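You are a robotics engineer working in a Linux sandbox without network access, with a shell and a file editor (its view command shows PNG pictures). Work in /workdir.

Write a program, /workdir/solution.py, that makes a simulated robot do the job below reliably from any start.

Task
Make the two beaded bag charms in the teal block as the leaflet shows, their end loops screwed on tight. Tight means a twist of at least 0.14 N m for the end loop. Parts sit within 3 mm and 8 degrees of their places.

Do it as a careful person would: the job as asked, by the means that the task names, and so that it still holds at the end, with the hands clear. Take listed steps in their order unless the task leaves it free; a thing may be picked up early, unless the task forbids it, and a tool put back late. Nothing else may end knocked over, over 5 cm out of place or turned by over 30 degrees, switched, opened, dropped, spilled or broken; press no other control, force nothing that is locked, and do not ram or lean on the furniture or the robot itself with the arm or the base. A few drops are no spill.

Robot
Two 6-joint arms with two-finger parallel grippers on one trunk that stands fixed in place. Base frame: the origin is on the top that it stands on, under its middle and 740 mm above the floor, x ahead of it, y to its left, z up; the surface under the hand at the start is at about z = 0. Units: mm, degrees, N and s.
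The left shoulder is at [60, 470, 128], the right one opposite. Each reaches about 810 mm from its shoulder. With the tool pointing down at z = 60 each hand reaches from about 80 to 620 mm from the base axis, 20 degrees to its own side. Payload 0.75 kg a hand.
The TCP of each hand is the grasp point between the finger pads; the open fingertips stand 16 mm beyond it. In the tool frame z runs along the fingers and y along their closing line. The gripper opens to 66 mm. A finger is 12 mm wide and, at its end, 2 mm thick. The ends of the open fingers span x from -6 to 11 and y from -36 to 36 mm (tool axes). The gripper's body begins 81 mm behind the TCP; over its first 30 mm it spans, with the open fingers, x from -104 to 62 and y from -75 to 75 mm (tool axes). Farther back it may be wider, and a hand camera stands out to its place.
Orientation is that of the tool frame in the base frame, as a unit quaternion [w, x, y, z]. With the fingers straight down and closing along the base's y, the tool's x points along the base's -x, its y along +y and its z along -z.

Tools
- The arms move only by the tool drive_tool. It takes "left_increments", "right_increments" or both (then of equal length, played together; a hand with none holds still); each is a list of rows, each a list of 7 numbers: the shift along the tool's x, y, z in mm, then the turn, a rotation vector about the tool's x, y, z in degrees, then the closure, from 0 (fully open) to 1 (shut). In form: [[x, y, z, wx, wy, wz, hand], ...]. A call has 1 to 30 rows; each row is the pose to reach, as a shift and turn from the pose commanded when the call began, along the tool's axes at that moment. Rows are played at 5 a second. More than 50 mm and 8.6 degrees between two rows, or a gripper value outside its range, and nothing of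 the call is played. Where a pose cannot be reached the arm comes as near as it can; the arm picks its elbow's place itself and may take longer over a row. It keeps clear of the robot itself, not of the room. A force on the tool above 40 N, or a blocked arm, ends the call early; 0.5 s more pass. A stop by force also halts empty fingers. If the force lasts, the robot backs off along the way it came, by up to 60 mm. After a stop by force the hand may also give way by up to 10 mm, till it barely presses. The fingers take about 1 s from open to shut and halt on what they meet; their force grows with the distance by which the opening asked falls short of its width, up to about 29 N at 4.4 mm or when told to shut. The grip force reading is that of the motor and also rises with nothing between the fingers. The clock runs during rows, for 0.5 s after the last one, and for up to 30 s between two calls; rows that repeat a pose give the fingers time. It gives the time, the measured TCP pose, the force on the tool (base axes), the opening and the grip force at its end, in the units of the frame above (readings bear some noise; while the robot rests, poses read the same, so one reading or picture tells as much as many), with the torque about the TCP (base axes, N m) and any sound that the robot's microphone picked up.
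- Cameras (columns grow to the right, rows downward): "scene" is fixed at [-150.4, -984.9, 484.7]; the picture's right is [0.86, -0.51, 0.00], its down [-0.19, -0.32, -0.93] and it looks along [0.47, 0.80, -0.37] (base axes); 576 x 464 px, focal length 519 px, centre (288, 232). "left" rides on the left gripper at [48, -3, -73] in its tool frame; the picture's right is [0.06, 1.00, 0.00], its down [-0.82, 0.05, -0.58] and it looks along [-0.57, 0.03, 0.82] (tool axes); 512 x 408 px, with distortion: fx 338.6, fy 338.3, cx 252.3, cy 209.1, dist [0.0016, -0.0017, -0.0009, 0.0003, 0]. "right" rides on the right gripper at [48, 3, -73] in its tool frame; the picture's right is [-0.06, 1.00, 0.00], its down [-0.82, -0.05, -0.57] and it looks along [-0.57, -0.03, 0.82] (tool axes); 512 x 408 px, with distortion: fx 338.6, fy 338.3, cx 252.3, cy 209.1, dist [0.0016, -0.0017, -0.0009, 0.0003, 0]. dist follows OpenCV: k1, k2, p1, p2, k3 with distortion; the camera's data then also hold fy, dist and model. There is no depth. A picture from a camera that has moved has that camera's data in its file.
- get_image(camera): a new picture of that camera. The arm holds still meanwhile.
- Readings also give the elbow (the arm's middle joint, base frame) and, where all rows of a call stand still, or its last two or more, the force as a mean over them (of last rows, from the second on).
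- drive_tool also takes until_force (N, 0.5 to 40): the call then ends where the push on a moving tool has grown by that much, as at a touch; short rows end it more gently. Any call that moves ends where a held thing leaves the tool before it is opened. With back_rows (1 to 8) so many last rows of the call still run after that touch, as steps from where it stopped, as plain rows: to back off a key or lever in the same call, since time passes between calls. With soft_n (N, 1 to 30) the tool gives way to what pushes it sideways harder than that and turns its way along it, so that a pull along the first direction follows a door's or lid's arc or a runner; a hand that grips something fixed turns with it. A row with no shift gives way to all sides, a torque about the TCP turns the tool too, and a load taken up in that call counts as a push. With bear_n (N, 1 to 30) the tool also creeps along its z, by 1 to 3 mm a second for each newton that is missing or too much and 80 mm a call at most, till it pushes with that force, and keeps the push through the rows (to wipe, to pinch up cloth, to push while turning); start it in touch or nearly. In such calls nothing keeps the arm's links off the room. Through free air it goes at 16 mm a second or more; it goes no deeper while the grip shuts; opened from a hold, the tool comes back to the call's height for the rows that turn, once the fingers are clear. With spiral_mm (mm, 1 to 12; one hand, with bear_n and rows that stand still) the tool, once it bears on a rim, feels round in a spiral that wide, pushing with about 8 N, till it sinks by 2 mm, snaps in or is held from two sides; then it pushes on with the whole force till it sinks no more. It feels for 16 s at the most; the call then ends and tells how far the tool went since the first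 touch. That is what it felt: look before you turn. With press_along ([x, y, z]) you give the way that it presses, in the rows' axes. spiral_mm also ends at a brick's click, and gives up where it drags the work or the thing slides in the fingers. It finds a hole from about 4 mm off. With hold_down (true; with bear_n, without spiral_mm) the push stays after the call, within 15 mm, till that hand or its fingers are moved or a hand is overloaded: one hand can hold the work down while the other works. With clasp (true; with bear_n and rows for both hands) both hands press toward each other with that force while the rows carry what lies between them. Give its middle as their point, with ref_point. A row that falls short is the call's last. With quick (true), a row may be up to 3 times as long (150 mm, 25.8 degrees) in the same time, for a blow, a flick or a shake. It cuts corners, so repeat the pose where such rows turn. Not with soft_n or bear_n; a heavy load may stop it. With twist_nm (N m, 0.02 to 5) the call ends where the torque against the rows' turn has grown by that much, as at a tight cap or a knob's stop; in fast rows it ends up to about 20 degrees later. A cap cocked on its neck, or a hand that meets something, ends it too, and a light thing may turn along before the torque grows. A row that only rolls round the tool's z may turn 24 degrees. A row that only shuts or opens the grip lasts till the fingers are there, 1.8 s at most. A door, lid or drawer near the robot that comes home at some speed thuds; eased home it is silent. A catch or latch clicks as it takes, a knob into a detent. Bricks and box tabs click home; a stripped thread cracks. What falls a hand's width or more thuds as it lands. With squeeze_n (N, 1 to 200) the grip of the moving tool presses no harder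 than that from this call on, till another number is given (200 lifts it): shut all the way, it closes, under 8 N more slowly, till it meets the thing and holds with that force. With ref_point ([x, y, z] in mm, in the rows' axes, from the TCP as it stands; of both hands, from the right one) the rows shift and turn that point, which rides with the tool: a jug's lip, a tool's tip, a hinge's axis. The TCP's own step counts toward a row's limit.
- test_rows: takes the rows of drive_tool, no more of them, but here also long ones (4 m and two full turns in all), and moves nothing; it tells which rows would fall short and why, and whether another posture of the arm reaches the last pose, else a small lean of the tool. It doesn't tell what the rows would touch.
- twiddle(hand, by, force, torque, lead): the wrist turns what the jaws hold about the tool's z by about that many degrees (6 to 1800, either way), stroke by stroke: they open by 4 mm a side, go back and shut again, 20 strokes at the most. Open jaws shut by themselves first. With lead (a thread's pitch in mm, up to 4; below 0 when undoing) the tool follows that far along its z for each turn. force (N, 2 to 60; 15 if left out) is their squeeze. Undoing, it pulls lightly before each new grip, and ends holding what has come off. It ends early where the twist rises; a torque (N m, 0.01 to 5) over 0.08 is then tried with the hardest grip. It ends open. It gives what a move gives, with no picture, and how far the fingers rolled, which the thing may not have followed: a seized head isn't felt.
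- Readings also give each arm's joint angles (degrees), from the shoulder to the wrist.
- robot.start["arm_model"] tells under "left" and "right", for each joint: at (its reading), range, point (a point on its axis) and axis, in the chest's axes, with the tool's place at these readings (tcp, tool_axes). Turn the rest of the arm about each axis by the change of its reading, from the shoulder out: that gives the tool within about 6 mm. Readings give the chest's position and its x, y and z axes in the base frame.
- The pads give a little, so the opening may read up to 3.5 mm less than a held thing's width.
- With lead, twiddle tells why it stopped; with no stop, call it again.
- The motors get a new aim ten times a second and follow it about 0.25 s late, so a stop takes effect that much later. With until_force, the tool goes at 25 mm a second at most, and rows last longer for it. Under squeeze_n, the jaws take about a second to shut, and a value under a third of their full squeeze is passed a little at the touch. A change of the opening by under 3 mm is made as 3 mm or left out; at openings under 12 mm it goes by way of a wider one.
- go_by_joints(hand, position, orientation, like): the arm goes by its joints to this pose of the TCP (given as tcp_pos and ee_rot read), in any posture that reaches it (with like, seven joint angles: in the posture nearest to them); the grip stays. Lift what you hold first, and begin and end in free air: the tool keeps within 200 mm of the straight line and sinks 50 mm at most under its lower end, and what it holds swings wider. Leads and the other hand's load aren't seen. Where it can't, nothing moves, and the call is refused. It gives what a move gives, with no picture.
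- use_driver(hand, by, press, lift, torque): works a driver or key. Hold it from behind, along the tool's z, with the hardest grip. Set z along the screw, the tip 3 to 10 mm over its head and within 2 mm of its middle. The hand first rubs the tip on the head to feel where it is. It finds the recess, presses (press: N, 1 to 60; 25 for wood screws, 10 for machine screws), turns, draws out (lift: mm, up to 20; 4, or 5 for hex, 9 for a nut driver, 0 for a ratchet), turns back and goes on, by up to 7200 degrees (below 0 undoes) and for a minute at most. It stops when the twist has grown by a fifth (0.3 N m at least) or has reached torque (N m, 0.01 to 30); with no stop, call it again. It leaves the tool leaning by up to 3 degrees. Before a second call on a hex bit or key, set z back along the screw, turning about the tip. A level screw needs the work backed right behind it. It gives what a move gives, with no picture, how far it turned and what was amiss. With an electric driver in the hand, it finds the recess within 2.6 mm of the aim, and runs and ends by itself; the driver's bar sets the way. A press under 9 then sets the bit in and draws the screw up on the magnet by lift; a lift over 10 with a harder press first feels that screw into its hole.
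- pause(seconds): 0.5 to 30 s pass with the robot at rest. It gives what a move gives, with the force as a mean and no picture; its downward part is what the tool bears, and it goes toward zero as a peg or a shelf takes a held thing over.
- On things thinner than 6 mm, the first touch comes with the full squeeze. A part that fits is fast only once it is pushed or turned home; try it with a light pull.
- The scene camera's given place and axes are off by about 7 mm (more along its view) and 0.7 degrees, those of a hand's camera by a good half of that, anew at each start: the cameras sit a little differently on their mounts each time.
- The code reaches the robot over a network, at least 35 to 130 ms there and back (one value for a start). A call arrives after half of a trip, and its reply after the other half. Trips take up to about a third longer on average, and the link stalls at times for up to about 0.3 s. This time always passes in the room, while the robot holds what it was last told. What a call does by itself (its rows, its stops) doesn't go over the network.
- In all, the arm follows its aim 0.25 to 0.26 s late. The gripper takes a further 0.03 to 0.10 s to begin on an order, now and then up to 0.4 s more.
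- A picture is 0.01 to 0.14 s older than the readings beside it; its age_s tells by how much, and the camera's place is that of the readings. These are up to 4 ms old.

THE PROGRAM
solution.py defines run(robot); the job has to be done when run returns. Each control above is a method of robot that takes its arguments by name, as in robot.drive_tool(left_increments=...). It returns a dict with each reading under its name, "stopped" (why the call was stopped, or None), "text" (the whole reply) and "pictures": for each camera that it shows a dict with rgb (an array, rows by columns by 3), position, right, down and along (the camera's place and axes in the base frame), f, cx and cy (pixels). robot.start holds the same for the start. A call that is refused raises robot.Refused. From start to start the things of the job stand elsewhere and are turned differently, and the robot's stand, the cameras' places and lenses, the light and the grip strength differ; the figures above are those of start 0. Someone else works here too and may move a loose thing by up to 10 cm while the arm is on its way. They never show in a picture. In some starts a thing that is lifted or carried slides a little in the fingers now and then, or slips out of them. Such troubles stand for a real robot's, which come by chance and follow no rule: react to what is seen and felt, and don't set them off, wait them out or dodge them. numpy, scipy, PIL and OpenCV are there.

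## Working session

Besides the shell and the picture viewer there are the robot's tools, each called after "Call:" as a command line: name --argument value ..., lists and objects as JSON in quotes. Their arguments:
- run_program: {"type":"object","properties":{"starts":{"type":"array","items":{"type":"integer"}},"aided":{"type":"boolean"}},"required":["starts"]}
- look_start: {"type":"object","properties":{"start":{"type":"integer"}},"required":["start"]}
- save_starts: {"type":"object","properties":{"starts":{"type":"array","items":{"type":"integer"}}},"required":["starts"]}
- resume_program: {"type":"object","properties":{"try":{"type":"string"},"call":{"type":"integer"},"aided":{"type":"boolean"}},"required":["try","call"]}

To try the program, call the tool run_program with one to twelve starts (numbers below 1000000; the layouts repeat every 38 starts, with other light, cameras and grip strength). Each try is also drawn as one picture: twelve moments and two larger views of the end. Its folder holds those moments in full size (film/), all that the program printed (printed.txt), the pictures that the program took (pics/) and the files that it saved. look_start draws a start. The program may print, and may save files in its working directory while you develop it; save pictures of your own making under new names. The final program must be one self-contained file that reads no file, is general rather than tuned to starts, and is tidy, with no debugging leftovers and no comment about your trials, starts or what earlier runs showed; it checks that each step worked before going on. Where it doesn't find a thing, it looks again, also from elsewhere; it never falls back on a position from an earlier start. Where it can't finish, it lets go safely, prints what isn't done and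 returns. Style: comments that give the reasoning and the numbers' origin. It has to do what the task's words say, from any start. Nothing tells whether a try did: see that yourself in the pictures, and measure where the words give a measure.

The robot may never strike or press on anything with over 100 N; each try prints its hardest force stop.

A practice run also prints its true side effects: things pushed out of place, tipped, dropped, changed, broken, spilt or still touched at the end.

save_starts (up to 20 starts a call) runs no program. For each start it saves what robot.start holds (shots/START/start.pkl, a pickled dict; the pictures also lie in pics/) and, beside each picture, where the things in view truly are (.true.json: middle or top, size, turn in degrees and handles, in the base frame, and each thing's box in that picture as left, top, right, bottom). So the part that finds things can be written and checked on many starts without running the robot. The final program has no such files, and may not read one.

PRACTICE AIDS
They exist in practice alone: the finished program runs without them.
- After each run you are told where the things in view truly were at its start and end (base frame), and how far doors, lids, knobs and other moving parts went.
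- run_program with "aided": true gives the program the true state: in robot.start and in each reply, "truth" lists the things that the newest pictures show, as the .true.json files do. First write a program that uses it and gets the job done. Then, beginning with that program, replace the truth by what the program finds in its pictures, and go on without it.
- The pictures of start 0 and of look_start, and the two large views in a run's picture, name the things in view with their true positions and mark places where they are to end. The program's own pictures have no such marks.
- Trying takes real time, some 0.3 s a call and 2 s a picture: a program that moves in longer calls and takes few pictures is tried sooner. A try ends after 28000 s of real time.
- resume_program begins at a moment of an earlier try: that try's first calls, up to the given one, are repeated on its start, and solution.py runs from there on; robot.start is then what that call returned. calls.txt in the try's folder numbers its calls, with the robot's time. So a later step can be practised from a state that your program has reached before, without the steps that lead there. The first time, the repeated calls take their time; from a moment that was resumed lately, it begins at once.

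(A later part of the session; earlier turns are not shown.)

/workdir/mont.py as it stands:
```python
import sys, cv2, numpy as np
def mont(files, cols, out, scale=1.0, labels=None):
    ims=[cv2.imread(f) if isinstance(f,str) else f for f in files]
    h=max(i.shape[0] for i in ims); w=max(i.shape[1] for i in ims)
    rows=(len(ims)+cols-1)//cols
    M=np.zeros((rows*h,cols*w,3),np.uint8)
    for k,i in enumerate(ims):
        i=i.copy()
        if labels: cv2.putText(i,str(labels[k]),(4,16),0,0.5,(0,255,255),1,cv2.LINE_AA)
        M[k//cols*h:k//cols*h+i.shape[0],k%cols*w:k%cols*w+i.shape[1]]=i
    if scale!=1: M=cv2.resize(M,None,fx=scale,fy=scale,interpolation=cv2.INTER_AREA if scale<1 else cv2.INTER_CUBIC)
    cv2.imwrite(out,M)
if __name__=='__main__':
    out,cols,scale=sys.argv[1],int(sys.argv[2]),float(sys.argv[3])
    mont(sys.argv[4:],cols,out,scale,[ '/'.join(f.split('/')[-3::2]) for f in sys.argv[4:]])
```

```bash
cd /workdir; sed -n 300,600p src/h_job.py; cat src/i_run.py
```

```text
        """A point on a bar, or, if the bar leans, where that point belongs."""
        own = self.socket(name, point[2])
        return own if norm(point - own) > LEANING else point

    def next_part(self, name):
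        """The part that comes next in a socket, in its place."""
        stack = self.stacks[name]
        kind = PATTERN[name][len(stack)]
        z = stack[-1].place[2] + (stack[-1].shape.height + SHAPES[kind].height) / 2 if stack else FOOT_Z
        return Part(kind, self.socket(name, z), turn(Z * self.block[2]))

    def still_to_do(self):
        return {name: PATTERN[name][len(stack):] for name, stack in self.stacks.items()}

    def arms_at(self, name):
        """The arms that can work with upright fingers all the way down a socket's rod."""
        def reaches(arm, z):
            p = self.socket(name, z)
            return slack(inverse(arm.side, p, facing(bearing(p - SHOULDER[arm.side])))) > 0

        arms = [arm for arm in self.arms if reaches(arm, 35) and reaches(arm, 175)]
        if not arms:
            raise GiveUp("the block is out of reach")
        return arms

    def working_axes(self, arm, name, yaws, heights, roll=None):
        """Of these headings, the clearest for upright work over a socket, with little rolling or a given roll."""
        others = [part.balls() for part in self.loose + sum((s for n, s in self.stacks.items() if n != name), [])]
        obstacles = np.vstack([above(self.fixed, BLOCK_TOP)] + others)

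        def cost(yaw):
            poses = [inverse(arm.side, self.socket(name, z), facing(yaw)) for z in heights]
            room = min(clearance(arm.side, q, 36, obstacles) for q in poses)
            turning = abs(poses[0][5] - (arm.joints()[5] if roll is None else roll))
            # Looking toward the other socket, the camera has the plain top of the block behind the rod.
            astray = max(abs(wrap(yaw - bearing(self.socket(name, 0) - at_height(self.block, 0)) - 180)) - 50, 0)
            return 100 * (abs(poses[0][5]) > 150) + max(20 - room, 0) + (turning + astray) / 60

        return facing(min(yaws, key=cost))

    # ---- bars

    def seat(self, arm, name):
        """Put the held bar into its socket.

        It has only half a millimetre of play, so it goes in tipped, one corner first,
        is pushed into the socket's corner, and is straightened on its way down.
        """
        R = self.working_axes(arm, name, self.block[2] + np.arange(0, 360, 90), (40, 100))
        view = self.look_from(arm, self.socket(name, BLOCK_TOP + 60) - R @ arm.held.place, R)
        self.check_held(arm, view)
        # The block's edges in this picture tell where the socket is for this posture of the arm.
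        place, axes = view.place, view.axes
        empty = [other for other, stack in self.stacks.items() if not stack]
        fit_block(view, self.block, empty, (12, 8, 4, 2, 2), (3, 0.3), 0.5)
        note("block fit", *fit_block.share)  # DEV
        mouth = place + axes @ view.axes.T @ (self.socket(name, BLOCK_TOP) - view.place)
        square = turn(Z * (self.block[2] + turn_of(axes @ view.axes.T)[2]))
        note("mouth", mouth - self.socket(name, BLOCK_TOP), turn_of(axes @ view.axes.T))  # DEV
        held = arm.held
        R = righted(R, held)
        R = turn(Z * wrap(bearing(square[:, 0]) - bearing(R @ held.axes[:, 0]), 90)) @ R
        diagonal = square @ [1, 1, 0]
        tipped = turn(unit(np.cross(Z, diagonal)) * 10) @ R
        corner = held.place + R.T @ (10 * diagonal - 10 * Z)

        def tipped_at(inset, height):
            return mouth + diagonal * (SOCKET_HALF - inset) + Z * height - tipped @ corner

        arm.line(tipped_at(2.3, 12), tipped, hold=0)
        arm.lower(tipped_at(2.3, -4), tipped, step=4)
        note("corner", arm.pose()[0] - tipped_at(2.3, 0))  # DEV
        arm.line(tipped_at(-1.8, -4.5), tipped, step=1.2)
        note("swept", arm.pose()[0] - tipped_at(0, 0))  # DEV
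        seated = above_floor(mouth + Z * (FOOT_Z - BLOCK_TOP) - R @ held.place, R, mouth[2] + 0.5)
        arm.line(seated + Z * 4, R, step=1.5, hold=0)
        short = arm.lower(seated, R, step=2)
        note("seated", arm.pose()[0] - seated)  # DEV
        if short > 4:
            raise Trouble("the bar did not enter its socket")

    # ---- beads

    def find_tip(self, view, name):
        """Where a view shows the tip of a socket's rod, standing or leaning, or None."""
        tip = self.socket(name, TIP_HEIGHT)
        for reach in (3.5, 18):
            rod = Part("rod", self.socket(name, FOOT_Z), np.eye(3))
            score, pixel = Patch(view, tip, 5).match(rod, reach, toll=2)
            rod.place = view.on_level(view.project(tip) + pixel - view.project(rod.place), TIP_HEIGHT) - Z * BAR.TIP
            match = rod.fit(view, (1.5, 1.5), (0.4, 0.4, 0.05, 0.05, 0.05, 0.05))
            note("rod", view.tool[1].T @ (rod.place + Z * BAR.TIP - tip), round(score, 1), round(match, 2))  # DEV
            keep("rod", view, rod)  # DEV
            if score > 2.5 and match > 0.6:
                return rod.place + Z * BAR.TIP
        return None

    def over_tip(self, arm, name, R, miss):
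        """Bring the mouth of the held part's hole just above the rod's tip; gives the pose at which they meet."""
        mouth = Z * arm.held.shape.height / 2
        for height in (38, 55, 75):                 # from lower down, the part would hide the tip
            view = self.look_from(arm, self.socket(name, TIP_HEIGHT + height) + mouth - R @ arm.held.place, R)
            self.check_held(arm, view)
            tip = self.find_tip(view, name)
            if tip is not None:
                break
        else:
            raise Trouble("the rod's tip is not to be seen")
        if arm.held.carried(*view.tool).tilt() > 4:
            R = righted(R, arm.held)
        meeting = tip + mouth - R @ (arm.held.place + [*miss, 0])
        arm.line(meeting + Z * 12, R, step=12, hold=0)
        arm.line(meeting + Z * 4, R, step=4)
        first = arm.pose()[0] - meeting  # DEV
        arm.settle(meeting)
        note("over", first, arm.pose()[0] - meeting)  # DEV
        self.check_held(arm)
        p, R = arm.pose()
        return at_height(p, meeting[2]), R

    def thread(self, arm, name):
        """Lead the held bead down its rod, onto what is already there."""
        goal = self.next_part(name)
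        axes = self.working_axes(arm, name, range(0, 360, 15), (goal.place[2] + 11, 170))
        for miss in MISSES:
            p, R = self.over_tip(arm, name, axes, miss)
            short = arm.lower(p - Z * 6.5, R, step=3)
            note("entry", miss, arm.pose()[0] - p, arm.read("contact_force"))  # DEV
            if short < 2.5:
                break
            arm.line(p + Z * 10, R, hold=0)
        else:
            raise Trouble(f"the {goal.kind} bead did not go onto its rod")
        bottom = self.plumb(name, at_height(p + R @ arm.held.place, goal.place[2] + 0.8)) - R @ arm.held.place
        arm.line(bottom, R, step=12)
        note("bottom", arm.pose()[0] - bottom)  # DEV

    # ---- end loops

    def roll_range(self, arm, name):
        """The widest range of the last joint in which the hand turns freely over a rod."""
        q = inverse(arm.side, self.socket(name, 122), facing(0))
        angles = np.arange(-135, 136, 15)
        runs = ndimage.label([clearance(arm.side, np.r_[q[:5], angle], 36, self.fixed) > 12 for angle in angles])[0]
        return angles[runs == np.bincount(runs, runs > 0).argmax()][[0, -1]]

    def has_caught(self, arm, name):
        """Whether the thread holds the loop already, so that the beads come along when it is lifted a little.

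        The bar stands loose in its socket: lifting such a loop away would pull the charm out.
        """
        p, R = arm.pose()
        before = arm.look()
        arm.line(p + Z * 5, R, step=2.5, hold=2)
        after = arm.look()
        front = np.array([self.socket(name, z) + R @ [9, y, 0] for z in range(66, 98) for y in range(-12, 13)])
        front = front[before.shows(before.project(front))]
        pixels = before.project(front)
        hanging, standing = (np.abs(sample(after.rgb, at) - sample(before.rgb, pixels)).mean()
                             for at in (pixels, after.project(front)))
        note("caught?", arm.pose()[0] - p, hanging, standing)  # DEV
        if hanging < standing:
            arm.lower(p - Z * 2, R, step=2.5)
        return hanging < standing

    def start_loop(self, arm, name):
        """Start the held loop on its thread; gives the place of its barrel."""
        first, last = self.roll_range(arm, name)
        axes = self.working_axes(arm, name, range(0, 360, 15), (120, 170), roll=first)
        for miss in MISSES:
            p, R = self.over_tip(arm, name, axes, miss)
            # The rod goes 5.5 mm into the barrel before the threads meet.
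            sunk = 7 - arm.lower(p - Z * 7, R, step=3)
            note("touch", miss, arm.pose()[0] - p, arm.read("contact_force"))  # DEV
            if sunk > 3 or self.has_caught(arm, name):
                break
            arm.line(p + Z * 12, R, hold=0)
        else:
            raise Trouble("the end loop did not go onto its rod")
        barrel = p + R @ arm.held.place
        arm.held = None                             # from here on it stays with the bar
        shift = self.plumb(name, barrel) - barrel
        if shift.any():
            arm.line(arm.pose()[0] + shift - Z, R, step=3)
        arm.roll(max(last - arm.joints()[5], 0))
        note("started", first, last, arm.pose()[0] - p, arm.read("contact_force"), arm.twist())  # DEV
        return barrel + shift

    def tighten(self, arm, name, barrel):
        """Turn the loop stroke by stroke, until two readings show it tight."""
        first, last = self.roll_range(arm, name)
        barrel = at_height(barrel, self.next_part(name).place[2] + 1.5)
        twists, enough = [0.0, 0.0], TIGHT
        for _ in range(STROKES):
            arm.set_opening(34)
            arm.roll(first - arm.aimed()[5], hold=0)
            R = facing(bearing(-arm.pose()[1][:, 0]))
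            # Taken off its middle, the barrel would be squeezed out of the pads.
            arm.line(barrel - R @ LOOP.grip, R)
            arm.settle(barrel - R @ LOOP.grip, within=0.8)
            note("stroke", arm.pose()[0] - barrel + R @ LOOP.grip)  # DEV
            arm.set_opening(0)
            if arm.read("width") < LOOP.width - 4:
                raise Trouble("the end loop is not on its rod")
            barrel = self.plumb(name, barrel)
            arm.rest_at(barrel - R @ LOOP.grip - Z * 2, R)      # a light push keeps the bar down in its socket
            if self.stroke(arm, last, twists):
                enough = max(enough - 0.01, TIGHT_ENOUGH)
            if sorted(twists)[-2] > enough:
                return
        raise Trouble("the end loop does not get tight")

    def stroke(self, arm, last, twists):
        """Turn as far as the wrist goes or until the loop is tight, noting the twists; tells if the pads slipped."""
        most, slipped = 0.0, False
        seen = []  # DEV
        while not slipped and arm.aimed()[5] < last and sorted(twists)[-2] < TIGHT + 0.02:
            # From where the loop meets the beads, the twist rises by 0.004 N m a degree.
            arm.roll(min(30 if max(twists[-4:]) < 0.09 else 7, last + 1 - arm.aimed()[5]))
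            twists.append(arm.twist())
            seen.append("%.2f/%.1f" % (twists[-1], arm.read("width")))  # DEV
            most = max(most, twists[-1])
            slipped = most > 0.15 and twists[-1] < most - 0.08
        note("twists", *seen)  # DEV
        arm.roll(-3, hold=0)
        return slipped

    # ---- the whole

    def seen_in_place(self, view, name):
        """Where a view shows a socket's next part sitting, or None."""
        def rated(part):
            return recognise([view], part.place, [part.kind], upright, 18 if part.shape is LOOP else 12,
                             part.place[2] - part.shape.height / 2)

        score, seen, _ = rated(self.next_part(name))
        # Without it, the bead below would show whole, and score at least 25 more.
        below = [rated(bead)[0] - 12 for bead in self.stacks[name][1:][-1:]]
        note("placed", seen.kind, seen.place - self.next_part(name).place, round(score), np.round(below), round(seen.off_colour(view), 2))  # DEV
        keep("placed", view, seen)  # DEV
        return seen.place if score > max([15] + below) else None

    def let_go(self, arm, name):
        """Open the fingers, rise off the rod, and see that the part sits in its place."""
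        goal = self.next_part(name)
        arm.held = None
        arm.set_opening(goal.shape.width + 12)
        arm.rise(180 if goal.shape is LOOP else 160)
        place = self.seen_in_place(arm.look(), name)
        if place is None:
            raise Trouble(f"the {goal.kind} is not in its place")
        if goal.shape is LOOP and norm(place - goal.place) > LEANING:
            raise Trouble("the charm leans")

    def recover(self, name):
        """Get clear after a trouble; gives the part's place if it has come to sit in its socket all the same."""
        arm, held = self.active, self.active.holding()
        self.get_clear()
        if not held and norm((self.lost_at - self.socket(name, 0))[:2]) < 25:
            ahead = bearing(-arm.pose()[1][:, 0])
            for side in (60, -60):
                R = self.working_axes(arm, name, ahead + side + np.arange(-30, 31, 15), (175,))
                place = self.seen_in_place(self.look_from(arm, self.socket(name, 175), R), name)
                if place is not None:
                    return place
        return None

    def put(self, name):
        """Bring a socket's next part to its place, mending what goes wrong on the way."""
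        goal, trouble = self.next_part(name), None
        count = sum(self.still_to_do().values(), []).count(goal.kind)
        for _ in range(8):
            try:
                place = self.recover(name) if trouble else None
                if place is None:
                    arm = self.fetch(goal.kind, count, self.arms_at(name), goal.place)
                    place = {BAR: self.seat, LOOP: self.start_loop}.get(goal.shape, self.thread)(arm, name)
                if goal.shape is LOOP:
                    self.tighten(self.active, name, place)
                self.let_go(self.active, name)
                self.stacks[name].append(goal)
                return
            except Trouble as newest:
                note("TROUBLE", newest)  # DEV
                trouble = newest
        raise GiveUp(str(trouble))

    def make_charms(self):
        self.survey()
        self.take_stock(PATTERN["left"] + PATTERN["right"])
        for _ in PATTERN["left"]:
            for name in PATTERN:
                self.put(name)
        self.park(self.active)


def run(robot):
    job = Job(robot)
    setbacks = (GiveUp, Trouble, robot.Refused)
    try:
        job.make_charms()
    except setbacks as reason:
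        if job.active is not None:
            with contextlib.suppress(*setbacks):
                job.get_clear()
            with contextlib.suppress(*setbacks):
                job.park(job.active)
        print(f"Stopped: {reason}.")
        for name, kinds in job.still_to_do().items():
            if kinds:
                print(f"Not done on the {name} charm: {', '.join(kinds)}.")
    else:
        print("Both charms stand in the block, with their end loops tight.")
```

```bash
cd /workdir; cat off.py | head -70; cat dev.py; cat x3.py; sed -n '/FAULT dropped \[229.8/,/FAULT dropped \[ 173/p' runs/027_start10/notes.txt | cut -c1-150 | head -60
```

```text
import glob,pickle,time,json,sys
for f in sorted(glob.glob('/workdir/src/[a-y]*.py')): exec(open(f).read())
np.set_printoptions(precision=2,suppress=True,linewidth=170)
from mont import mont
def load(run,start=0):
    D=pickle.load(open(f'runs/{run}/log.pkl','rb'))
    class Rb: pass
    Rb.start=D.get('start') or pickle.load(open(f'shots/{start}/start.pkl','rb'))
    link=Link(Rb); arms={s:Arm(link,s) for s in('left','right')}
    for a,(o,m) in zip(arms.values(),D['cal']): a.offsets,a.mount=o,m
    V=[]
    for i,(n,k,r) in enumerate(D['log']):
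        if 'left_tcp_pos' in r: link.readings=r
        if n=='get_image' and k['camera']!='scene':
            a=arms[k['camera']]; v=View(r['pictures'][a.side],a.joints()); a.locate(v); v.side=a.side; v.arm=a; v.width=a.read('width'); v.mask_fingers(); v.r=link.readings; v.truth=r.get('truth'); v.i=i; v.poses={s:b.pose() for s,b in arms.items()}; V.append(v)
    return D,arms,V
def bgr(v): return np.clip(v.rgb[...,::-1],0,255).astype(np.uint8).copy()
def ortho(v,o,a,b,ra,rb,k,grid=20,gamma=1):
    g=np.meshgrid(np.arange(*ra,1/k),np.arange(*rb,1/k)); P=o+g[0][...,None]*a+g[1][...,None]*b
    im=(255*(np.clip(sample(v.rgb,v.project(P))[...,::-1],0,255)/255)**gamma).astype(np.uint8).copy()
    for t in range(ra[0],ra[1],grid): x=int((t-ra[0])*k); cv2.line(im,(x,0),(x,12 if grid<10 else 9999),(0,255,0),1); cv2.putText(im,str(t),(x+2,22),0,0.4,(0,0,255))
    for t in range(rb[0],rb[1],grid): y=int((t-rb[0])*k); cv2.line(im,(0,y),(12 if grid<10 else 9999,y),(0,255,0),1); cv2.putText(im,str(t),(14,y+4),0,0.4,(0,0,255))
    return im
def crop(v,part,half=22,size=300,draw=True):
    c=v.project(part.place); k=size/2/(half*v.scale(part.place))
    M=np.array([[k,0,size/2-k*c[0]],[0,k,size/2-k*c[1]]]); im=cv2.warpAffine(bgr(v),M,(size,size),flags=cv2.INTER_CUBIC)
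    if draw:
        for u in (v.project(part.place+part.edges(v)[0])-c)*k+size/2: cv2.circle(im,(int(u[0]*4),int(u[1]*4)),5,(0,255,0) if part.kind!='green' else (0,0,255),-1,cv2.LINE_AA,2)
    return im
def loadcal(s):
    D,arms,V=load(f'015_start{s}'); A=list(arms.values()); E,b,T=pickle.load(open('tmp/cal15.pkl','rb'))[s]
    for a,e in zip(A,E): a.correct(e); a.fingertips=see_fingertips([v for v in V if v.arm is a])
    for v in V: v.arm.locate(v); v.mask_fingers()
    return A,V,b,T
def load2(run):
    """new log format -> job (calibrated), views by call number, D"""
    D=pickle.load(open(f'runs/{run}/log.pkl','rb'))
    class Rb: pass
    Rb.start=D['start']; job=Job(Rb); job.block=D['block']
    for a,e in zip(job.arms,D['errors']): a.correct(e); a.lens.mask_fingers()
    V={}
    for d in D['views']:
        pic=dict(d['picture']); pic['rgb']=cv2.imdecode(pic['rgb'],1)
        a=job.arms[d['side']=='right']; v=View(pic,d['q']); v.arm=a; v.width=d['width']; a.locate(v); v.mask_fingers(); v.truth=d['truth']; v.call=d['call']; V[d['call']]=v
    return job,V,D
def note(*a): print(*a)
def keep(*a): pass

# ---- dev helpers
import pickle, time, traceback, os
np.set_printoptions(precision=1, suppress=True, linewidth=200)
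CALLS=[0]; KEPT=[]; NOTES=[]; JOB=[]; RAW={}; STATES={}; TRACE=[]
RESUME=None
_call=Link.call
def _logged(self,name,**a):
    r=_call(self,name,**a); CALLS[0]+=1
    if name=='get_image': RAW['last']=(r['pictures'][a['camera']],r.get('truth'),CALLS[0])
    else: TRACE.append((CALLS[0],name,{k:v for k,v in r.items() if k not in('pictures','text')},[(x.aim) for x in JOB[0].arms],[_p(x.held) for x in JOB[0].arms]))
    if 'sound' in r.get('text',''): note('SOUND',[l for l in r['text'].split('\n') if 'sound' in l])
    return r
Link.call=_logged
_look=Arm.look
def _look2(self):
    v=_look(self); v.raw=RAW['last']; RAW.setdefault('all',[]).append(v); return v
Arm.look=_look2
def note(*a):
    t=JOB[0].link.readings['t'] if JOB else 0
    NOTES.append(' '.join(map(str,(CALLS[0],'%.0f'%t)+a))); open('notes.txt','a').write(NOTES[-1]+'\n')
def keep(tag,view,part): KEPT.append((tag,view.raw[2],part.kind,part.place.copy(),part.axes.copy()))
def _p(p): return p and (p.kind,p.place.copy(),p.axes.copy())
def state(job):
    return dict(block=job.block,fixed=job.fixed,loose=[_p(p) for p in job.loose],stacks={n:[_p(p) for p in s] for n,s in job.stacks.items()},
      active=job.active and job.active.side,arms=[dict(errors=a.errors,aim=a.aim,closure=a.closure,held=_p(a.held),fingertips=a.fingertips,open_width=a.open_width,given_mount=a.given_mount) for a in job.arms])
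def restore(job,S):
    job.block,job.fixed=S['block'],S['fixed']; job.loose=[Part(*p) for p in S['loose']]; job.stacks={n:[Part(*p) for p in s] for n,s in S['stacks'].items()}
    job.active=S['active'] and job.arms[S['active']=='right']
    for a,d in zip(job.arms,S['arms']):
        a.__dict__.update({k:v for k,v in d.items() if k!='lag'}); a.held=d['held'] and Part(*d['held']); a.correct(a.errors); a.lens.width=a.open_width; a.lens.mask_fingers()
_put=Job.put
LAYER={'left':0,'right':0}
def _put2(self,name):
    LAYER[name]+=1
    if len(self.stacks[name])>=LAYER[name] and RESUME and 'experiment' not in globals(): return
    STATES[CALLS[0]]=state(self); note('== PUT',self.next_part(name).kind,name); _put(self,name)
Job.put=_put2
def save(job):
    views=[dict(picture=v.raw[0],truth=v.raw[1],call=v.raw[2],q=v.q,side=v.arm.side,width=v.width) for v in RAW.get('all',[])]
    for v in views: v['picture']=dict(v['picture']); v['picture']['rgb']=cv2.imencode('.jpg',v['picture']['rgb'],[cv2.IMWRITE_JPEG_QUALITY,97,cv2.IMWRITE_JPEG_SAMPLING_FACTOR,cv2.IMWRITE_JPEG_SAMPLING_FACTOR_444])[1]
    pickle.dump(dict(views=views,kept=KEPT,errors=[a.errors for a in job.arms],block=job.block,start=RAW.get('start') or job.link.robot.start,states=STATES,trace=TRACE,end=state(job)),open('log.pkl','wb'))
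class _Rb:
    def __init__(s,robot,start): s._r=robot; s.start=start; s.Refused=robot.Refused
    def __getattr__(s,n): return getattr(s._r,n)
def run(robot):
    if RESUME:
        D=pickle.load(open(f'/workdir/runs/{RESUME[0]}/log.pkl','rb')); RAW['start']=D['start']
        job=Job(_Rb(robot,D['start'])); job.link.readings=robot.start; restore(job,D['states'][RESUME[1]]); CALLS[0]=RESUME[1]
        job.survey=lambda:None; job.take_stock=lambda k:None
    else: job=Job(robot)
    JOB.append(job)
    try: globals().get("experiment",Job.make_charms)(job); print('done',CALLS[0])
    except Exception as e: note(traceback.format_exc()); print('FAILED',repr(e))
    finally:
        print('troubles:',[n for n in NOTES if 'TROUBLE' in n]); save(job)

# fault injection
FAULTS={('gold','left'):'side',('black','right'):'onblock',('white','left'):'entered',('blue','right'):'table',('black','left'):'tip',('loop','left'):'caught',('loop','right'):'miss',('pink','left'):'side',('yellow','right'):'table'}
def _drop(arm):
    arm.set_opening(45); arm.set_opening(0); note('FAULT dropped',arm.pose()[0])
_over=Job.over_tip
def _over2(self,arm,name,R,miss):
    f=FAULTS.pop((arm.held.kind,name),None)
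    if f=='side':
        self.travel(arm,self.socket(name,150)+np.array([12,-np.sign(SOCKET_Y[name])*20,0]),R); _drop(arm)
    if f=='table':
        p=arm.pose()[0]; self.travel(arm,at_height(p,110),arm.pose()[1]); _drop(arm)
    if f=='onblock':
        p=block_points(self.block,[18,0,BLOCK_TOP+22]); Rb=facing(self.block[2]+90); self.travel(arm,at_height(p,170),Rb); arm.line(p,Rb); _drop(arm); arm.line(at_height(p,170),Rb)
    if f=='miss':
        FAULTS[arm.held.kind,name]='side'; return _over(self,arm,name,R,(0,4.5))
    p,R=_over(self,arm,name,R,miss)
    if f=='tip': _drop(arm); self.check_held(arm)
    if f=='entered': arm.lower(p-Z*8,R,3); _drop(arm); self.check_held(arm)
    if f=='caught': p=p-Z*3.5
    return p,R
Job.over_tip=_over2
376 548 FAULT dropped [229.8 -20.3 148. ]
379 550 TROUBLE the pink slipped out
383 555 placed pink [-4.9 -2.4  0. ] -3 [21.] 0.52
385 558 placed pink [-5.4  4.6  0. ] -5 [18.] 0.46
393 570 found pink [226.2 -21.9  31.5] 0 45 4
393 570 fetch pink left [226.2 -21.9  31.5] 285 0 24.8 None
397 588 again pink [218.7 -14.7  34.6] [-7.5  7.2  3.1] 85 4 0.44 0.44
442 691 found pink [224.9 -21.8  31.5] 0 29 3
442 691 fetch pink right [224.9 -21.8  31.5] 285 0 26.5 None
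446 704 again pink [215.9 -14.3  34.5] [-9.   7.5  3. ] 64 3 0.54 0.44
455 719 found pink [226.4 -21.2  31.5] 0 30 4
455 719 fetch pink left [226.4 -21.2  31.5] 285 0 31.6 None
459 736 again pink [220.1 -15.4  34.6] [-6.3  5.8  3.1] 83 3 0.5 0.43
501 835 found pink [225.5 -22.2  31.5] 0 21 3
501 835 fetch pink right [225.5 -22.2  31.5] 285 0 31.8 None
505 850 again pink [215.9 -13.5  34.6] [-9.6  8.7  3.1] 90 4 0.44 0.44
514 864 found pink [226.  -21.5  31.5] 0 19 4
514 864 fetch pink right [226.  -21.5  31.5] 105 0 25.9 None
516 875 again pink [226.2 -20.   31.5] [0.2 1.5 0. ] 0 60 0.88 0.16
519 878 down pink [-0.5 -0.5 -0.1]
520 880 gripped 19.4 33.4
521 880 taken pink [ 2.6  0.2 10.6] [-0.3  0.2 -0.3] [0.6 0.4 6.3] 0.73
525 884 held pink [ 2.6  0.2 10.6] [ 0.2 -0.   0. ] [0.6 1.9 1. ] 0.76 
525 884 rod [ 0.4 -1.   0. ] 10.1 0.84
529 888 over [-0.1 -1.1  4.4] [ 0.3 -0.   4.1]
530 890 entry (0, 0) [-0.2 -0.4 -5.8] [-0.2, 0.9, 3.8]
531 891 bottom [-0.3 -0.5  1.5]
534 894 placed pink [1.1 1.4 0. ] 37 [-15.] 0.13
534 894 == PUT yellow right
534 894 fetch yellow right [ 173.6 -177.3   10. ] 105 0 5.0 None
537 898 again yellow [ 173.5 -175.3   10. ] [-0.2  2.  -0. ] 0 65 0.94 0.09
540 901 down yellow [ 0.2 -0.9  0.9]
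541 902 gripped 15.1 32.5
542 902 taken yellow [ 2.   0.  11.6] [-0.3  0.   0.1] [-0.1  0.6 -1. ] 0.89
546 908 FAULT dropped [ 173.3 -173.3  109.3]
```

```bash
cd /workdir; tail -30 runs/027_start3/notes.txt | cut -c1-150; ls runs/027_start3 runs/027_start3/pics | tail -50 | tr '\n' ' '
```

```text
221 361 fetch gold right [271.1 -72.1  28.5] 300 45 55.0 [367.7 -56.   18.6]
225 376 again gold [262.1 -50.4  32.1] [-8.9 21.7  3.6] 32 -11 0.67 0.53
233 387 found gold [271.1 -72.1  28.5] 0 21 4
233 387 fetch gold right [271.1 -72.1  28.5] 300 45 60.9 [367.7 -56.   18.6]
237 401 again gold [261.7 -49.9  32.1] [-9.4 22.2  3.6] 37 -12 0.62 0.54
245 413 found gold [270.9 -72.1  28.5] 0 17 4
245 413 fetch gold right [270.9 -72.1  28.5] 300 45 67.3 [367.7 -56.   18.6]
249 427 again gold [274.5 -77.2  28.5] [ 3.6 -5.1  0. ] 0 -18 0.39 0.77
294 532 found gold [271.8 -71.9  28.5] 0 17 3
294 532 fetch gold right [271.8 -71.9  28.5] 300 45 70.6 [367.7 -56.   18.6]
298 544 again gold [274.2 -77.9  28.5] [ 2.4 -6.   0. ] 0 -20 0.36 0.79
368 721 Traceback (most recent call last):
  File "solution.py", line 1960, in run
    try: globals().get("experiment",Job.make_charms)(job); print('done',CALLS[0])
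         ~~~~~~~~~~~~~~~~~~~~~~~~~~~~~~~~~~~~~~~~~~~^^^^^
  File "solution.py", line 1887, in make_charms
    self.put(name)
    ~~~~~~~~^^^^^^
  File "solution.py", line 1944, in _put2
    STATES[CALLS[0]]=state(self); note('== PUT',self.next_part(name).kind,name); _put(self,name)
                                                                                 ~~~~^^^^^^^^^^^
  File "solution.py", line 1870, in put
    arm = self.fetch(goal.kind, count, self.arms_at(name), goal.place)
  File "solution.py", line 1538, in fetch
    part = max(self.stock(kind, count), key=lambda part: part.place[1] * (goal[1] - self.block[1]))
               ~~~~~~~~~~^^^^^^^^^^^^^
  File "solution.py", line 1531, in stock
    raise GiveUp(f"the {kind} was not found")
<run_path>.GiveUp: the gold was not found

356_right.json 356_right.png 358_right.json 358_right.png 361_left.json 361_left.png 363_left.json 363_left.png 366_left.json 366_left.png 368_left.json 368_left.png 372_right.json 372_right.png 376_right.json 376_right.png 378_right.json 378_right.png 380_right.json 380_right.png 382_right.json 382_right.png 384_right.json 384_right.png 387_right.json 387_right.png 389_right.json 389_right.png 392_right.json 392_right.png 394_right.json 394_right.png 396_right.json 396_right.png 398_right.json 398_right.png 400_right.json 400_right.png 402_right.json 402_right.png 404_right.json 404_right.png 408_left.json 408_left.png 410_left.json 410_left.png 412_left.json 412_left.png 414_left.json 414_left.png 
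```

```bash
cd /workdir; cat k.py; python k.py 027_start3 hover gold 50 300; cp tmp/k.png tmp/k3.png; python k.py 027_start10 hover pink 50 300; grep -n 'gold' runs/027_start3/notes.txt | cut -c1-130 | head -30
```

```text
from off import *
run,tag=sys.argv[1:3]; kinds=sys.argv[3].split(',') if len(sys.argv)>3 and sys.argv[3]!='all' else None
half=float(sys.argv[4]) if len(sys.argv)>4 else 20; size=int(sys.argv[5]) if len(sys.argv)>5 else 300
ims=[];L=[]
for r in run.split(','):
  job,V,D=load2(r)
  for t,c,kind,p,A in D['kept']:
    if t in tag.split(',') and (not kinds or kind in kinds):
        part=Part(kind,p,A); v=V[c]
        if kind=='rod':
            cc=v.project(p+Z*86); k=size/2/(half*v.scale(p+Z*86)); M=np.array([[k,0,size/2-k*cc[0]],[0,k,size/2-k*cc[1]]]); im=cv2.warpAffine(bgr(v),M,(size,size),flags=cv2.INTER_CUBIC)
            for u in (v.project(part.place+part.edges(v)[0])-cc)*k+size/2: cv2.circle(im,(int(u[0]*4),int(u[1]*4)),5,(0,255,0),-1,cv2.LINE_AA,2)
        else: im=crop(v,part,half,size)
        ims.append(im); L.append(f'{c} {t} {kind}')
mont(ims,max(1,1500//size),'tmp/k.png',labels=L); print(len(ims))
10
6
12:47 80 found gold [ 135.2 -254.1    4.5] 0 42 8
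16:47 80 found gold [ 247.  -405.8    4.5] 0 27 4
68:131 195 == PUT gold left
69:131 195 fetch gold right [ 135.2 -253.2    4.5] 75 0 4.7 None
70:133 198 again gold [ 135.9 -254.     4.5] [ 0.8 -0.9 -0. ] 0 71 0.82 0.03
71:136 201 down gold [ 0.3  0.  -0.1]
73:138 202 taken gold [ 3.8  0.1 12.1] [-0.2  0.1 -0.3] [-0.1  0.8  5.9] 0.77
75:147 213 TROUBLE the gold slipped out
76:151 218 placed gold [-1.2 -3.6  0. ] 0 [32.] 0.77
77:153 222 placed gold [-3.  1.  0.] -8 [22.] 0.85
78:161 233 found gold [270.5 -71.6  28.5] 0 56 4
79:161 233 fetch gold right [270.5 -71.6  28.5] 300 45 25.6 [367.7 -56.   18.6]
80:165 246 again gold [261.6 -51.1  32.1] [-8.9 20.4  3.6] 30 -11 0.62 0.54
81:173 258 found gold [271.1 -72.   28.5] 0 46 4
82:173 258 fetch gold right [271.1 -72.   28.5] 300 45 30.6 [367.7 -56.   18.6]
83:177 272 again gold [273.7 -77.2  28.5] [ 2.6 -5.3  0. ] 0 -21 0.45 0.8
84:185 283 found gold [271.1 -71.9  28.5] 0 41 4
85:185 283 fetch gold right [271.1 -71.9  28.5] 300 45 36.4 [367.7 -56.   18.6]
86:189 298 again gold [262.2 -50.6  32.2] [-8.9 21.2  3.7] 33 -11 0.54 0.53
87:197 310 found gold [271.5 -71.5  28.5] 0 37 4
88:197 310 fetch gold right [271.5 -71.5  28.5] 300 45 41.0 [367.7 -56.   18.6]
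89:201 324 again gold [262.5 -50.8  32.1] [-9.  20.7  3.6] 36 -11 0.67 0.52
90:209 335 found gold [270.8 -72.1  28.5] 0 31 4
91:209 335 fetch gold right [270.8 -72.1  28.5] 300 45 49.8 [367.7 -56.   18.6]
92:213 350 again gold [274.  -77.2  28.5] [ 3.2 -5.1  0. ] 0 -20 0.42 0.8
93:221 361 found gold [271.1 -72.1  28.5] 0 26 4
94:221 361 fetch gold right [271.1 -72.1  28.5] 300 45 55.0 [367.7 -56.   18.6]
95:225 376 again gold [262.1 -50.4  32.1] [-8.9 21.7  3.6] 32 -11 0.67 0.53
96:233 387 found gold [271.1 -72.1  28.5] 0 21 4
97:233 387 fetch gold right [271.1 -72.1  28.5] 300 45 60.9 [367.7 -56.   18.6]
```

View /workdir/tmp/k3.png

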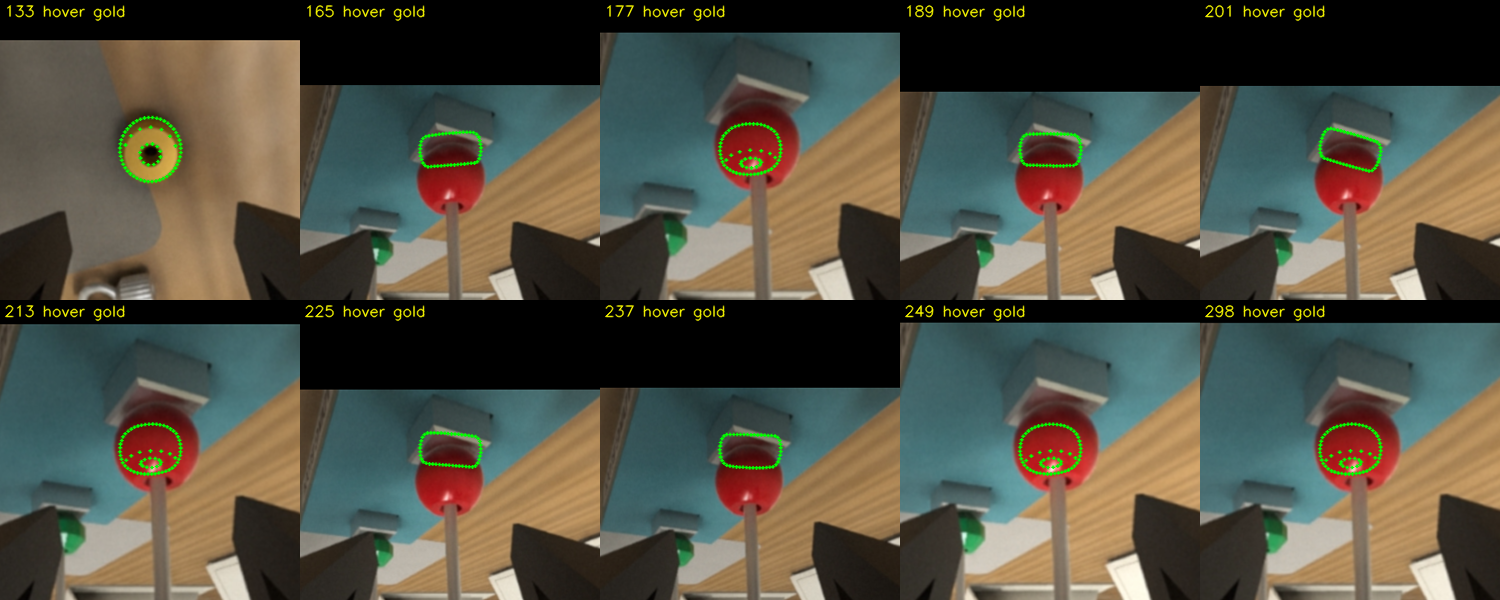

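View /workdir/tmp/k.png

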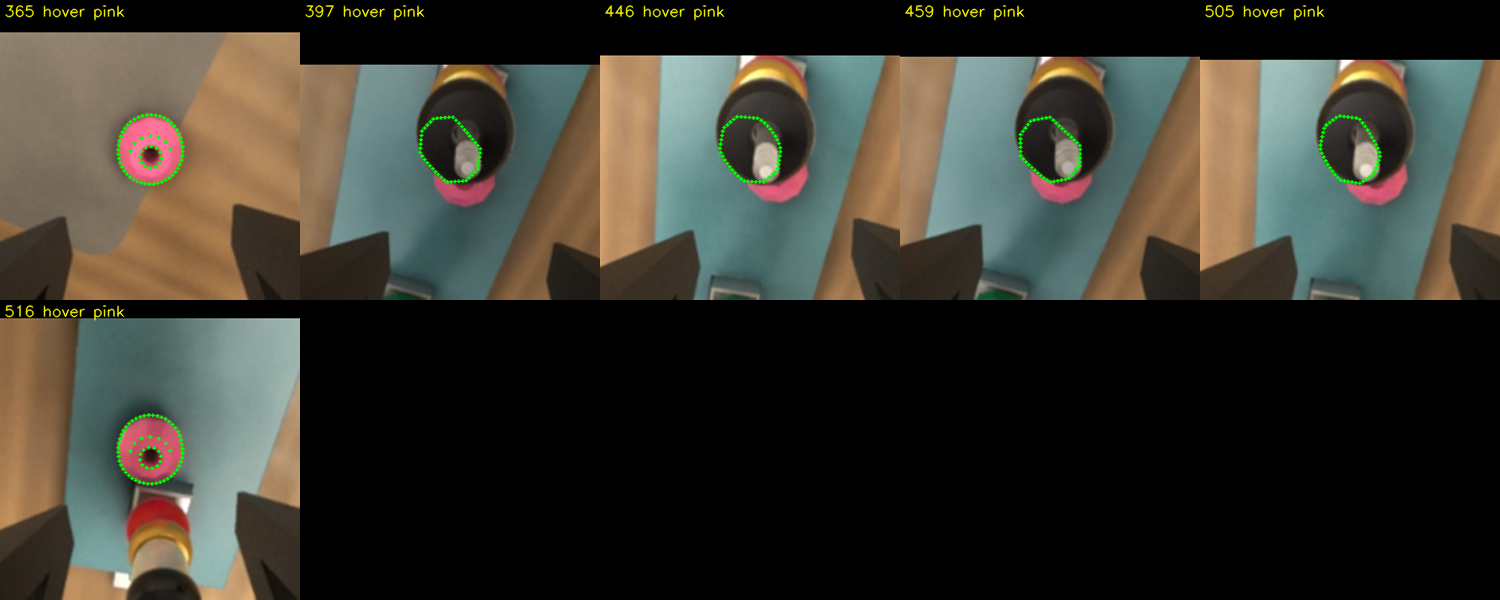

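```bash
cd /workdir; cat src/e_room.py src/d_parts.py
```

```text
# ------------------------------------------------------------ keeping clear

# Boxes round the hand (low and high corners, tool axes), traced in scene pictures:
# the fingers' rail, the camera, the housing opposite it, and the motor with the wrist.
BODY = np.array([[[-36, -75, -100], [26, 75, -75]], [[38, -16, -96], [63, 16, -69]],
                 [[-108, -23, -137], [-60, 23, -92]], [[-60, -32, -230], [40, 32, -96]]], float)
# The same for a finger, slice by slice, and its carriage; y counts from the pad.
SLICES = np.array([[[-5, 0, 6], [12, 6, 16]], [[-7, 0, -9], [16, 12, 6]], [[-12, 0, -27], [21, 18, -9]],
                   [[-20, 0, -45], [27, 26, -27]], [[-30, 0, -75], [30, 42, -45]]], float)
CORNERS = np.array([corner for box in BODY for corner in itertools.product(*box.T)])
FOREARM_RADIUS = 35.0


def gaps(obstacles, points):
    """Distance from each point to the nearest obstacle."""
    return np.array([np.min(np.linalg.norm(obstacles[:, :3] - p, axis=1) - obstacles[:, 3]) for p in points])


def above(obstacles, floor):
    """The obstacles that matter for work on a surface at this height."""
    return obstacles[obstacles[:, 2] > floor - 5]


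def robot_balls():
    """The trunk with its pole, which leans back, and each arm's plate and turret."""
    found = [balls([[0, 0, 10], [0, 0, 50]], 58), balls(np.linspace([0, 0, 90], [-110, 0, 450], 12), 36)]
    for shoulder in SHOULDER.values():
        found.append(balls(at_height(shoulder, 5) + ring_of(24) * 88, 18))
        found.append(balls([at_height(shoulder, z) for z in (30, 60, 100)], [76, 76, 66]))
    return np.vstack(found)


def block_balls(block):
    """The block and the screwed-down tab at each of its ends."""
    body = [[x, y, 13] for x in (-24, 0, 24) for y in np.linspace(-64, 64, 13)]
    tabs = [[0, y, -3] for y in (-88, 88)]
    return np.vstack([balls(block_points(block, body), 13), balls(block_points(block, tabs), 14)])


def clearance(side, q, width, obstacles):
    """Least gap in mm between the obstacles or the table and the hand or forearm."""
    p, R, places, _ = forward(side, q)
    finger = SLICES + Y * width / 2
    boxes = np.concatenate([BODY, finger, finger * [1, -1, 1]])
    local = (obstacles[:, :3] - p) @ R
    near = np.linalg.norm(local + Z * 100, axis=1) < obstacles[:, 3] + 200
    outside = np.abs(local[near, None] - boxes.mean(1)) - np.ptp(boxes, axis=1) / 2
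    hand = np.linalg.norm(np.maximum(outside, 0), axis=2) + np.minimum(outside.max(2), 0) - obstacles[near, 3:]
    elbow, forearm = places[2], places[4] - places[2]
    share = np.clip((obstacles[:, :3] - elbow) @ forearm / (forearm @ forearm), 0, 1)
    arm = np.linalg.norm(obstacles[:, :3] - elbow - share[:, None] * forearm, axis=1) - obstacles[:, 3]
    return min(hand.min(initial=99), arm.min() - FOREARM_RADIUS, p[2] + (CORNERS @ R[2]).min())


# --------------------------------------------------------------- the parts

def revolve(profile, count=48):
    """Points on a solid of revolution, from (radius, height) pairs."""
    angles = np.linspace(0, 2 * np.pi, count, endpoint=False)
    return np.array([[r * np.cos(a), r * np.sin(a), z] for r, z in profile for a in angles])


def balls(centres, radius):
    """Obstacles are rows of balls: x, y, z and radius."""
    centres = np.reshape(centres, (-1, 3))
    return np.column_stack([centres, np.broadcast_to(radius, len(centres))])


def ring_of(count):
    angles = np.linspace(0, 2 * np.pi, count, endpoint=False)
    return np.column_stack([np.cos(angles), np.sin(angles), 0 * angles])


def rim(solid, eye, count):
    """Outline of a convex solid seen from `eye`: points on it and outward directions."""
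    sight = unit(solid.mean(0) - eye)
    across = unit(np.cross(sight, np.eye(3)[np.argmin(np.abs(sight))]))
    plane = np.array([across, np.cross(sight, across)])
    depth = (solid - eye) @ sight
    flat = (solid - eye) @ plane.T / depth[:, None]
    hull = cv2.convexHull((1000 * flat).astype(np.float32), returnPoints=False).ravel()
    hull = np.append(hull, hull[0])
    run = np.r_[0, np.cumsum(np.linalg.norm(np.diff(flat[hull], axis=0), axis=1))]

    def along(values, shift):
        at = (np.arange(count) + shift) / count * run[-1] % run[-1]
        return np.column_stack([np.interp(at, run, column) for column in values[hull].T])

    outward = unit(along(flat, 0.4) - along(flat, -0.4))[:, ::-1] * [1, -1]
    return along(solid, 0), outward @ plane


def behind(points, eye, centres, radius):
    """Which points are hidden from `eye` by balls about the centres."""
    rays = unit(points - eye)
    along = rays @ (centres - eye).T
    aside = np.sum((centres - eye) ** 2, 1) - along ** 2
    return np.any((aside < radius ** 2) & (along < np.linalg.norm(points - eye, axis=1)[:, None] - 1), axis=1)


def near_arc(eye, count):
    """Level directions within 70 degrees of the way to the eye."""
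    return np.array([heading(bearing(eye) + angle) for angle in np.linspace(-70, 70, count)])


class Bead:
    """A bead; its own z runs along the hole, from its middle."""
    HOLE = 3.4                  # the radius at its countersunk mouth
    period, grip_yaws, grip = 1, range(0, 360, 15), np.array([PAD_X, 0, 11.5])
    balls = balls([0, 0, 0], 11)

    def __init__(self, profile):
        self.width, self.height, self.face = 2 * profile[0][0], 2 * profile[-1][1], profile[-1][0]
        self.solid = revolve(profile + [(r, -z) for r, z in profile])

    def edges(self, eye):
        points, outward = rim(self.solid, eye, 48)
        if abs(eye[2]) < 0.35 * norm(eye):
            return points, outward
        hole, arc, face = ring_of(12), near_arc(eye, 7), Z * np.sign(eye[2]) * self.height / 2
        return np.vstack([points, face + hole * self.HOLE, face + arc * self.face]), np.vstack([outward, -hole, arc])


class Bar:
    """A charm bar; its own z runs up the rod, from the middle of the foot, a cube with chamfers."""
    width, height = 20.0, 20.0
    ROD, TIP = 2.0, 89.0
    # The fingers take the top 8 mm of the foot, so that they stay above the block when it is seated.
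    period, grip_yaws, grip = 90, range(0, 360, 90), np.array([PAD_X, 0, TIP_Z + 2])
    balls = np.vstack([balls([0, 0, 0], 14), balls(np.linspace(Z * 16, Z * 87, 10), 3)])
    solid = np.array(list(itertools.product((-10, 10), repeat=3)), float)
    end = revolve([(ROD, TIP - 6), (ROD, TIP - 0.8), (ROD - 0.7, TIP)], 24)

    def rod_edges(self, eye, heights):
        side = unit(np.cross(Z, eye))
        outward = np.repeat([side, -side], len(heights), axis=0)
        end, end_outward = rim(self.end, eye, 20)
        top = end[:, 2] > self.TIP - 2
        return (np.vstack([outward * self.ROD + np.tile(heights, 2)[:, None] * Z, end[top]]),
                np.vstack([outward, end_outward[top]]))

    def edges(self, eye):
        lines = []                                      # each from a point to a point, and its outward side
        for face in (X, Y, -X, -Y):
            across = np.cross(Z, face)
            if eye[2] > 10:
                lines.append((9.3 * (face - across) + 10 * Z, 9.3 * (face + across) + 10 * Z, face + Z))
            if eye @ face > 20:
                corners = [10.1 * (face + side * across) + 8.9 * up * Z for side, up in ((-1, -1), (1, -1), (1, 1), (-1, 1))]
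                lines += zip(corners, np.roll(corners, -1, axis=0), face + np.array([-Z, across, Z, -across]))
        points, outward = self.rod_edges(eye, np.arange(14, self.TIP - 2, 6.0))
        for a, b, side in lines:
            normal = unit(np.cross(b - a, a - eye))
            points = np.vstack([points, np.linspace(a, b, 8)[1:-1]])
            outward = np.vstack([outward, np.tile(normal * np.sign(normal @ side), (6, 1))])
        return points, outward


class Rod(Bar):
    """The end of a standing bar, above any beads: a dull thread 10 mm long, whose flat top may glare."""

    def edges(self, eye):
        points, outward = self.rod_edges(eye, np.arange(self.TIP - 16, self.TIP - 2, 1.5))
        top, arc = ring_of(10), near_arc(eye, 4)
        return (np.vstack([points, top * (self.ROD - 0.8) + Z * self.TIP, arc * self.ROD + Z * (self.TIP - 10)]),
                np.vstack([outward, top, arc]))


class Loop:
    """An end loop; its own z runs from the middle of the barrel to the ring, which lies in x-z."""
    width, height = 16.0, 12.0
    # The barrel sits firmest in the fingers 22.5 degrees off the ring's plane.
    period, grip_yaws, grip = 180, (22.5, -22.5, 157.5, -157.5), np.array([PAD_X, 0, 11.5])
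    balls = balls([[0, 0, 0], [0, 0, 16.5]], 10)
    RING_Z, RING, WIRE, CREASE, HOLE = 16.5, 7.4, 1.7, 6.0, 2.8
    solid = revolve([(7.6, -6), (8, -5.5), (8, 6), (3.5, 9)])
    circle = ring_of(32)[:, [0, 2, 1]]

    def edges(self, eye):
        points, outward = rim(self.solid, eye, 36)
        # From above, the crease between the barrel and its cone shows; from below, the lower rim and the hole.
        level = self.CREASE if eye[2] > 0 else -self.height / 2
        arc = ring_of(24)[ring_of(24) @ eye > 12]
        points = np.vstack([points, arc * self.width / 2 + Z * level])
        outward = np.vstack([outward, unit(np.cross(np.cross(Z, arc), arc * self.width / 2 + Z * level - eye))])
        if eye[2] < -0.35 * norm(eye):
            points = np.vstack([points, ring_of(10) * self.HOLE + Z * level])
            outward = np.vstack([outward, -ring_of(10)])
        wire = Z * self.RING_Z + self.circle * self.RING
        normal = unit(np.cross(np.cross(Y, self.circle), wire - eye))
        free = wire[:, 2] > 11
        points = np.vstack([points, (wire + normal * self.WIRE)[free], (wire - normal * self.WIRE)[free]])
        outward = np.vstack([outward, normal[free], -normal[free]])
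        shown = ~(behind(points, eye, wire, self.WIRE - 0.15) | behind(points, eye, np.array([[0, 0, 0.0]]), 7.0))
        return points[shown], outward[shown]


# Half profiles (radius, height above the middle), measured in close pictures.
ROUND = Bead([(10.8, 0), (10.45, 3), (9.2, 5.5), (7.75, 7.5), (6.65, 9)])
FLAT = Bead([(10.15, 0), (9.9, 2), (9.4, 3.5), (8.5, 4.5)])
LONG = Bead([(8.5, 0), (8.35, 4), (7.8, 7.5), (6.95, 10)])
FACETED = Bead([(10.6, 0), (10.6, 2.7), (6.7, 7.5)])
BAR, LOOP = Bar(), Loop()
SHAPES = {"red": ROUND, "blue": ROUND, "gold": FLAT, "black": FLAT, "white": LONG, "yellow": LONG,
          "pink": FACETED, "green": FACETED, "bar": BAR, "loop": LOOP, "rod": Rod()}


# Their colours as the hand cameras show them: medians over many views and lights.
COLOURS = {"red": (190, 35, 35), "blue": (44, 76, 172), "gold": (195, 152, 70), "black": (50, 46, 42),
           "white": (185, 170, 152), "yellow": (185, 145, 25), "pink": (225, 110, 152), "green": (45, 140, 80),
           "bar": (150, 142, 132), "loop": (155, 148, 138)}
PALE = ("white", "bar", "loop")


def lying(yaw, tilt=90):
    """Axes of a part whose own z is tipped toward `yaw`, with its own x level."""
    return turn(Z * (yaw + 90)) @ turn(X * tilt)


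class Part:
    """A thing of some kind, with the place and axes of its shape."""

    def __init__(self, kind, place, axes):
        self.kind, self.shape = kind, SHAPES[kind]
        self.place, self.axes = np.array(place, float), axes

    @classmethod
    def resting(cls, kind, spot, axes, floor=0.0):
        return cls(kind, at_height(spot, floor - np.min(SHAPES[kind].solid @ axes[2])), axes)

    def settled(self):
        """The part as it rests on the table when it is let go just above it: upright or on its side."""
        axis = self.axes[:, 2]
        level = Z * np.sign(axis[2]) if self.tilt() < 35 else unit(at_height(axis, 0))
        return Part.resting(self.kind, self.place, swing(axis, level) @ self.axes)

    def carried(self, p, R):
        """A part that is given in the axes of a tool with this pose, in the base frame."""
        return Part(self.kind, p + R @ self.place, R @ self.axes)

    def relative(self, p, R):
        return Part(self.kind, R.T @ (self.place - p), R.T @ self.axes)

    def tilt(self):
        """Degrees from upright; a bead is the same either way up."""
        up = abs(self.axes[2, 2]) if isinstance(self.shape, Bead) else self.axes[2, 2]
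        return float(np.degrees(np.arccos(np.clip(up, -1, 1))))

    def upright(self):
        return self.tilt() < 12

    def floor(self):
        """The height of what a resting part lies on: the table, or the block."""
        return BLOCK_TOP * (self.place[2] + np.min(self.shape.solid @ self.axes[2]) > BLOCK_TOP / 2)

    def balls(self):
        return balls(self.place + self.shape.balls[:, :3] @ self.axes.T, self.shape.balls[:, 3])

    def edges(self, view):
        points, outward = self.shape.edges((view.place - self.place) @ self.axes)
        return points @ self.axes.T, outward @ self.axes.T

    def off_colour(self, view):
        """How far the part's colour in the view is from its kind's.

        Glare may whiten all but a quarter of a part; a pale one has to be pale nearly all over.
        """
        outline = rim(self.shape.solid, (view.place - self.place) @ self.axes, 16)[0] @ self.axes.T
        pixels = view.project(self.place + outline * np.array([0.55, 0.7, 0.82])[:, None, None])
        ratios = np.log((sample(view.rgb, pixels)[view.shows(pixels)] + 15) / (np.array(COLOURS[self.kind]) + 15))
        if not len(ratios):
            return 0.0
        brightness = ratios.mean(1, keepdims=True)
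        return np.percentile(np.linalg.norm(ratios - 0.8 * brightness, axis=1), 65 if self.kind in PALE else 25)

    def fit(self, view, reaches, spread, frame=np.eye(3)):
        """Move the part until its edges lie on the picture's.

        `spread` tells how far it may shift (mm) and turn (degrees) along the axes
        of `frame`. Gives the share of the edges that found their match.
        """
        place, axes, x = self.place, self.axes, np.zeros(6)
        for reach in reaches:
            self.place, self.axes = place + frame @ x[:3], turn(frame @ x[3:]) @ axes
            points, outward = self.edges(view)
            pixels = view.project(self.place + points)
            normals = unit(view.project(self.place + points + 0.2 * outward) - pixels)
            seen = view.shows(pixels, 1)
            offsets = np.arange(-reach - 1.5, reach + 1.6, 0.5)
            colours = view.profiles(pixels, normals, offsets)
            step = np.linalg.norm(colours[:, 4:] - colours[:, :-4], axis=2) / (colours[:, 2:-2].mean(2) + 40)
            shift, strength = peak(step * np.exp(-0.25 * (offsets[2:-2] / reach) ** 2), offsets[2:-2])
            good = seen & (strength > 0.06)
            if good.sum() < 8:
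                return 0.0
            edges, own = (pixels + shift[:, None] * normals)[good], points[good] @ self.axes

            def residuals(x):
                moved = place + frame @ x[:3] + own @ (turn(frame @ x[3:]) @ axes).T
                return np.sum((view.project(moved) - edges) * normals[good], 1)

            x, _ = robust_fit(residuals, x, lambda x: x / np.array(spread), max(0.5, reach / 5), rounds=3)
        self.place, self.axes = place + frame @ x[:3], turn(frame @ x[3:]) @ axes
        return float(np.sum(np.abs(residuals(x)) < 1.0) / max(seen.sum(), 0.5 * len(seen)))
```

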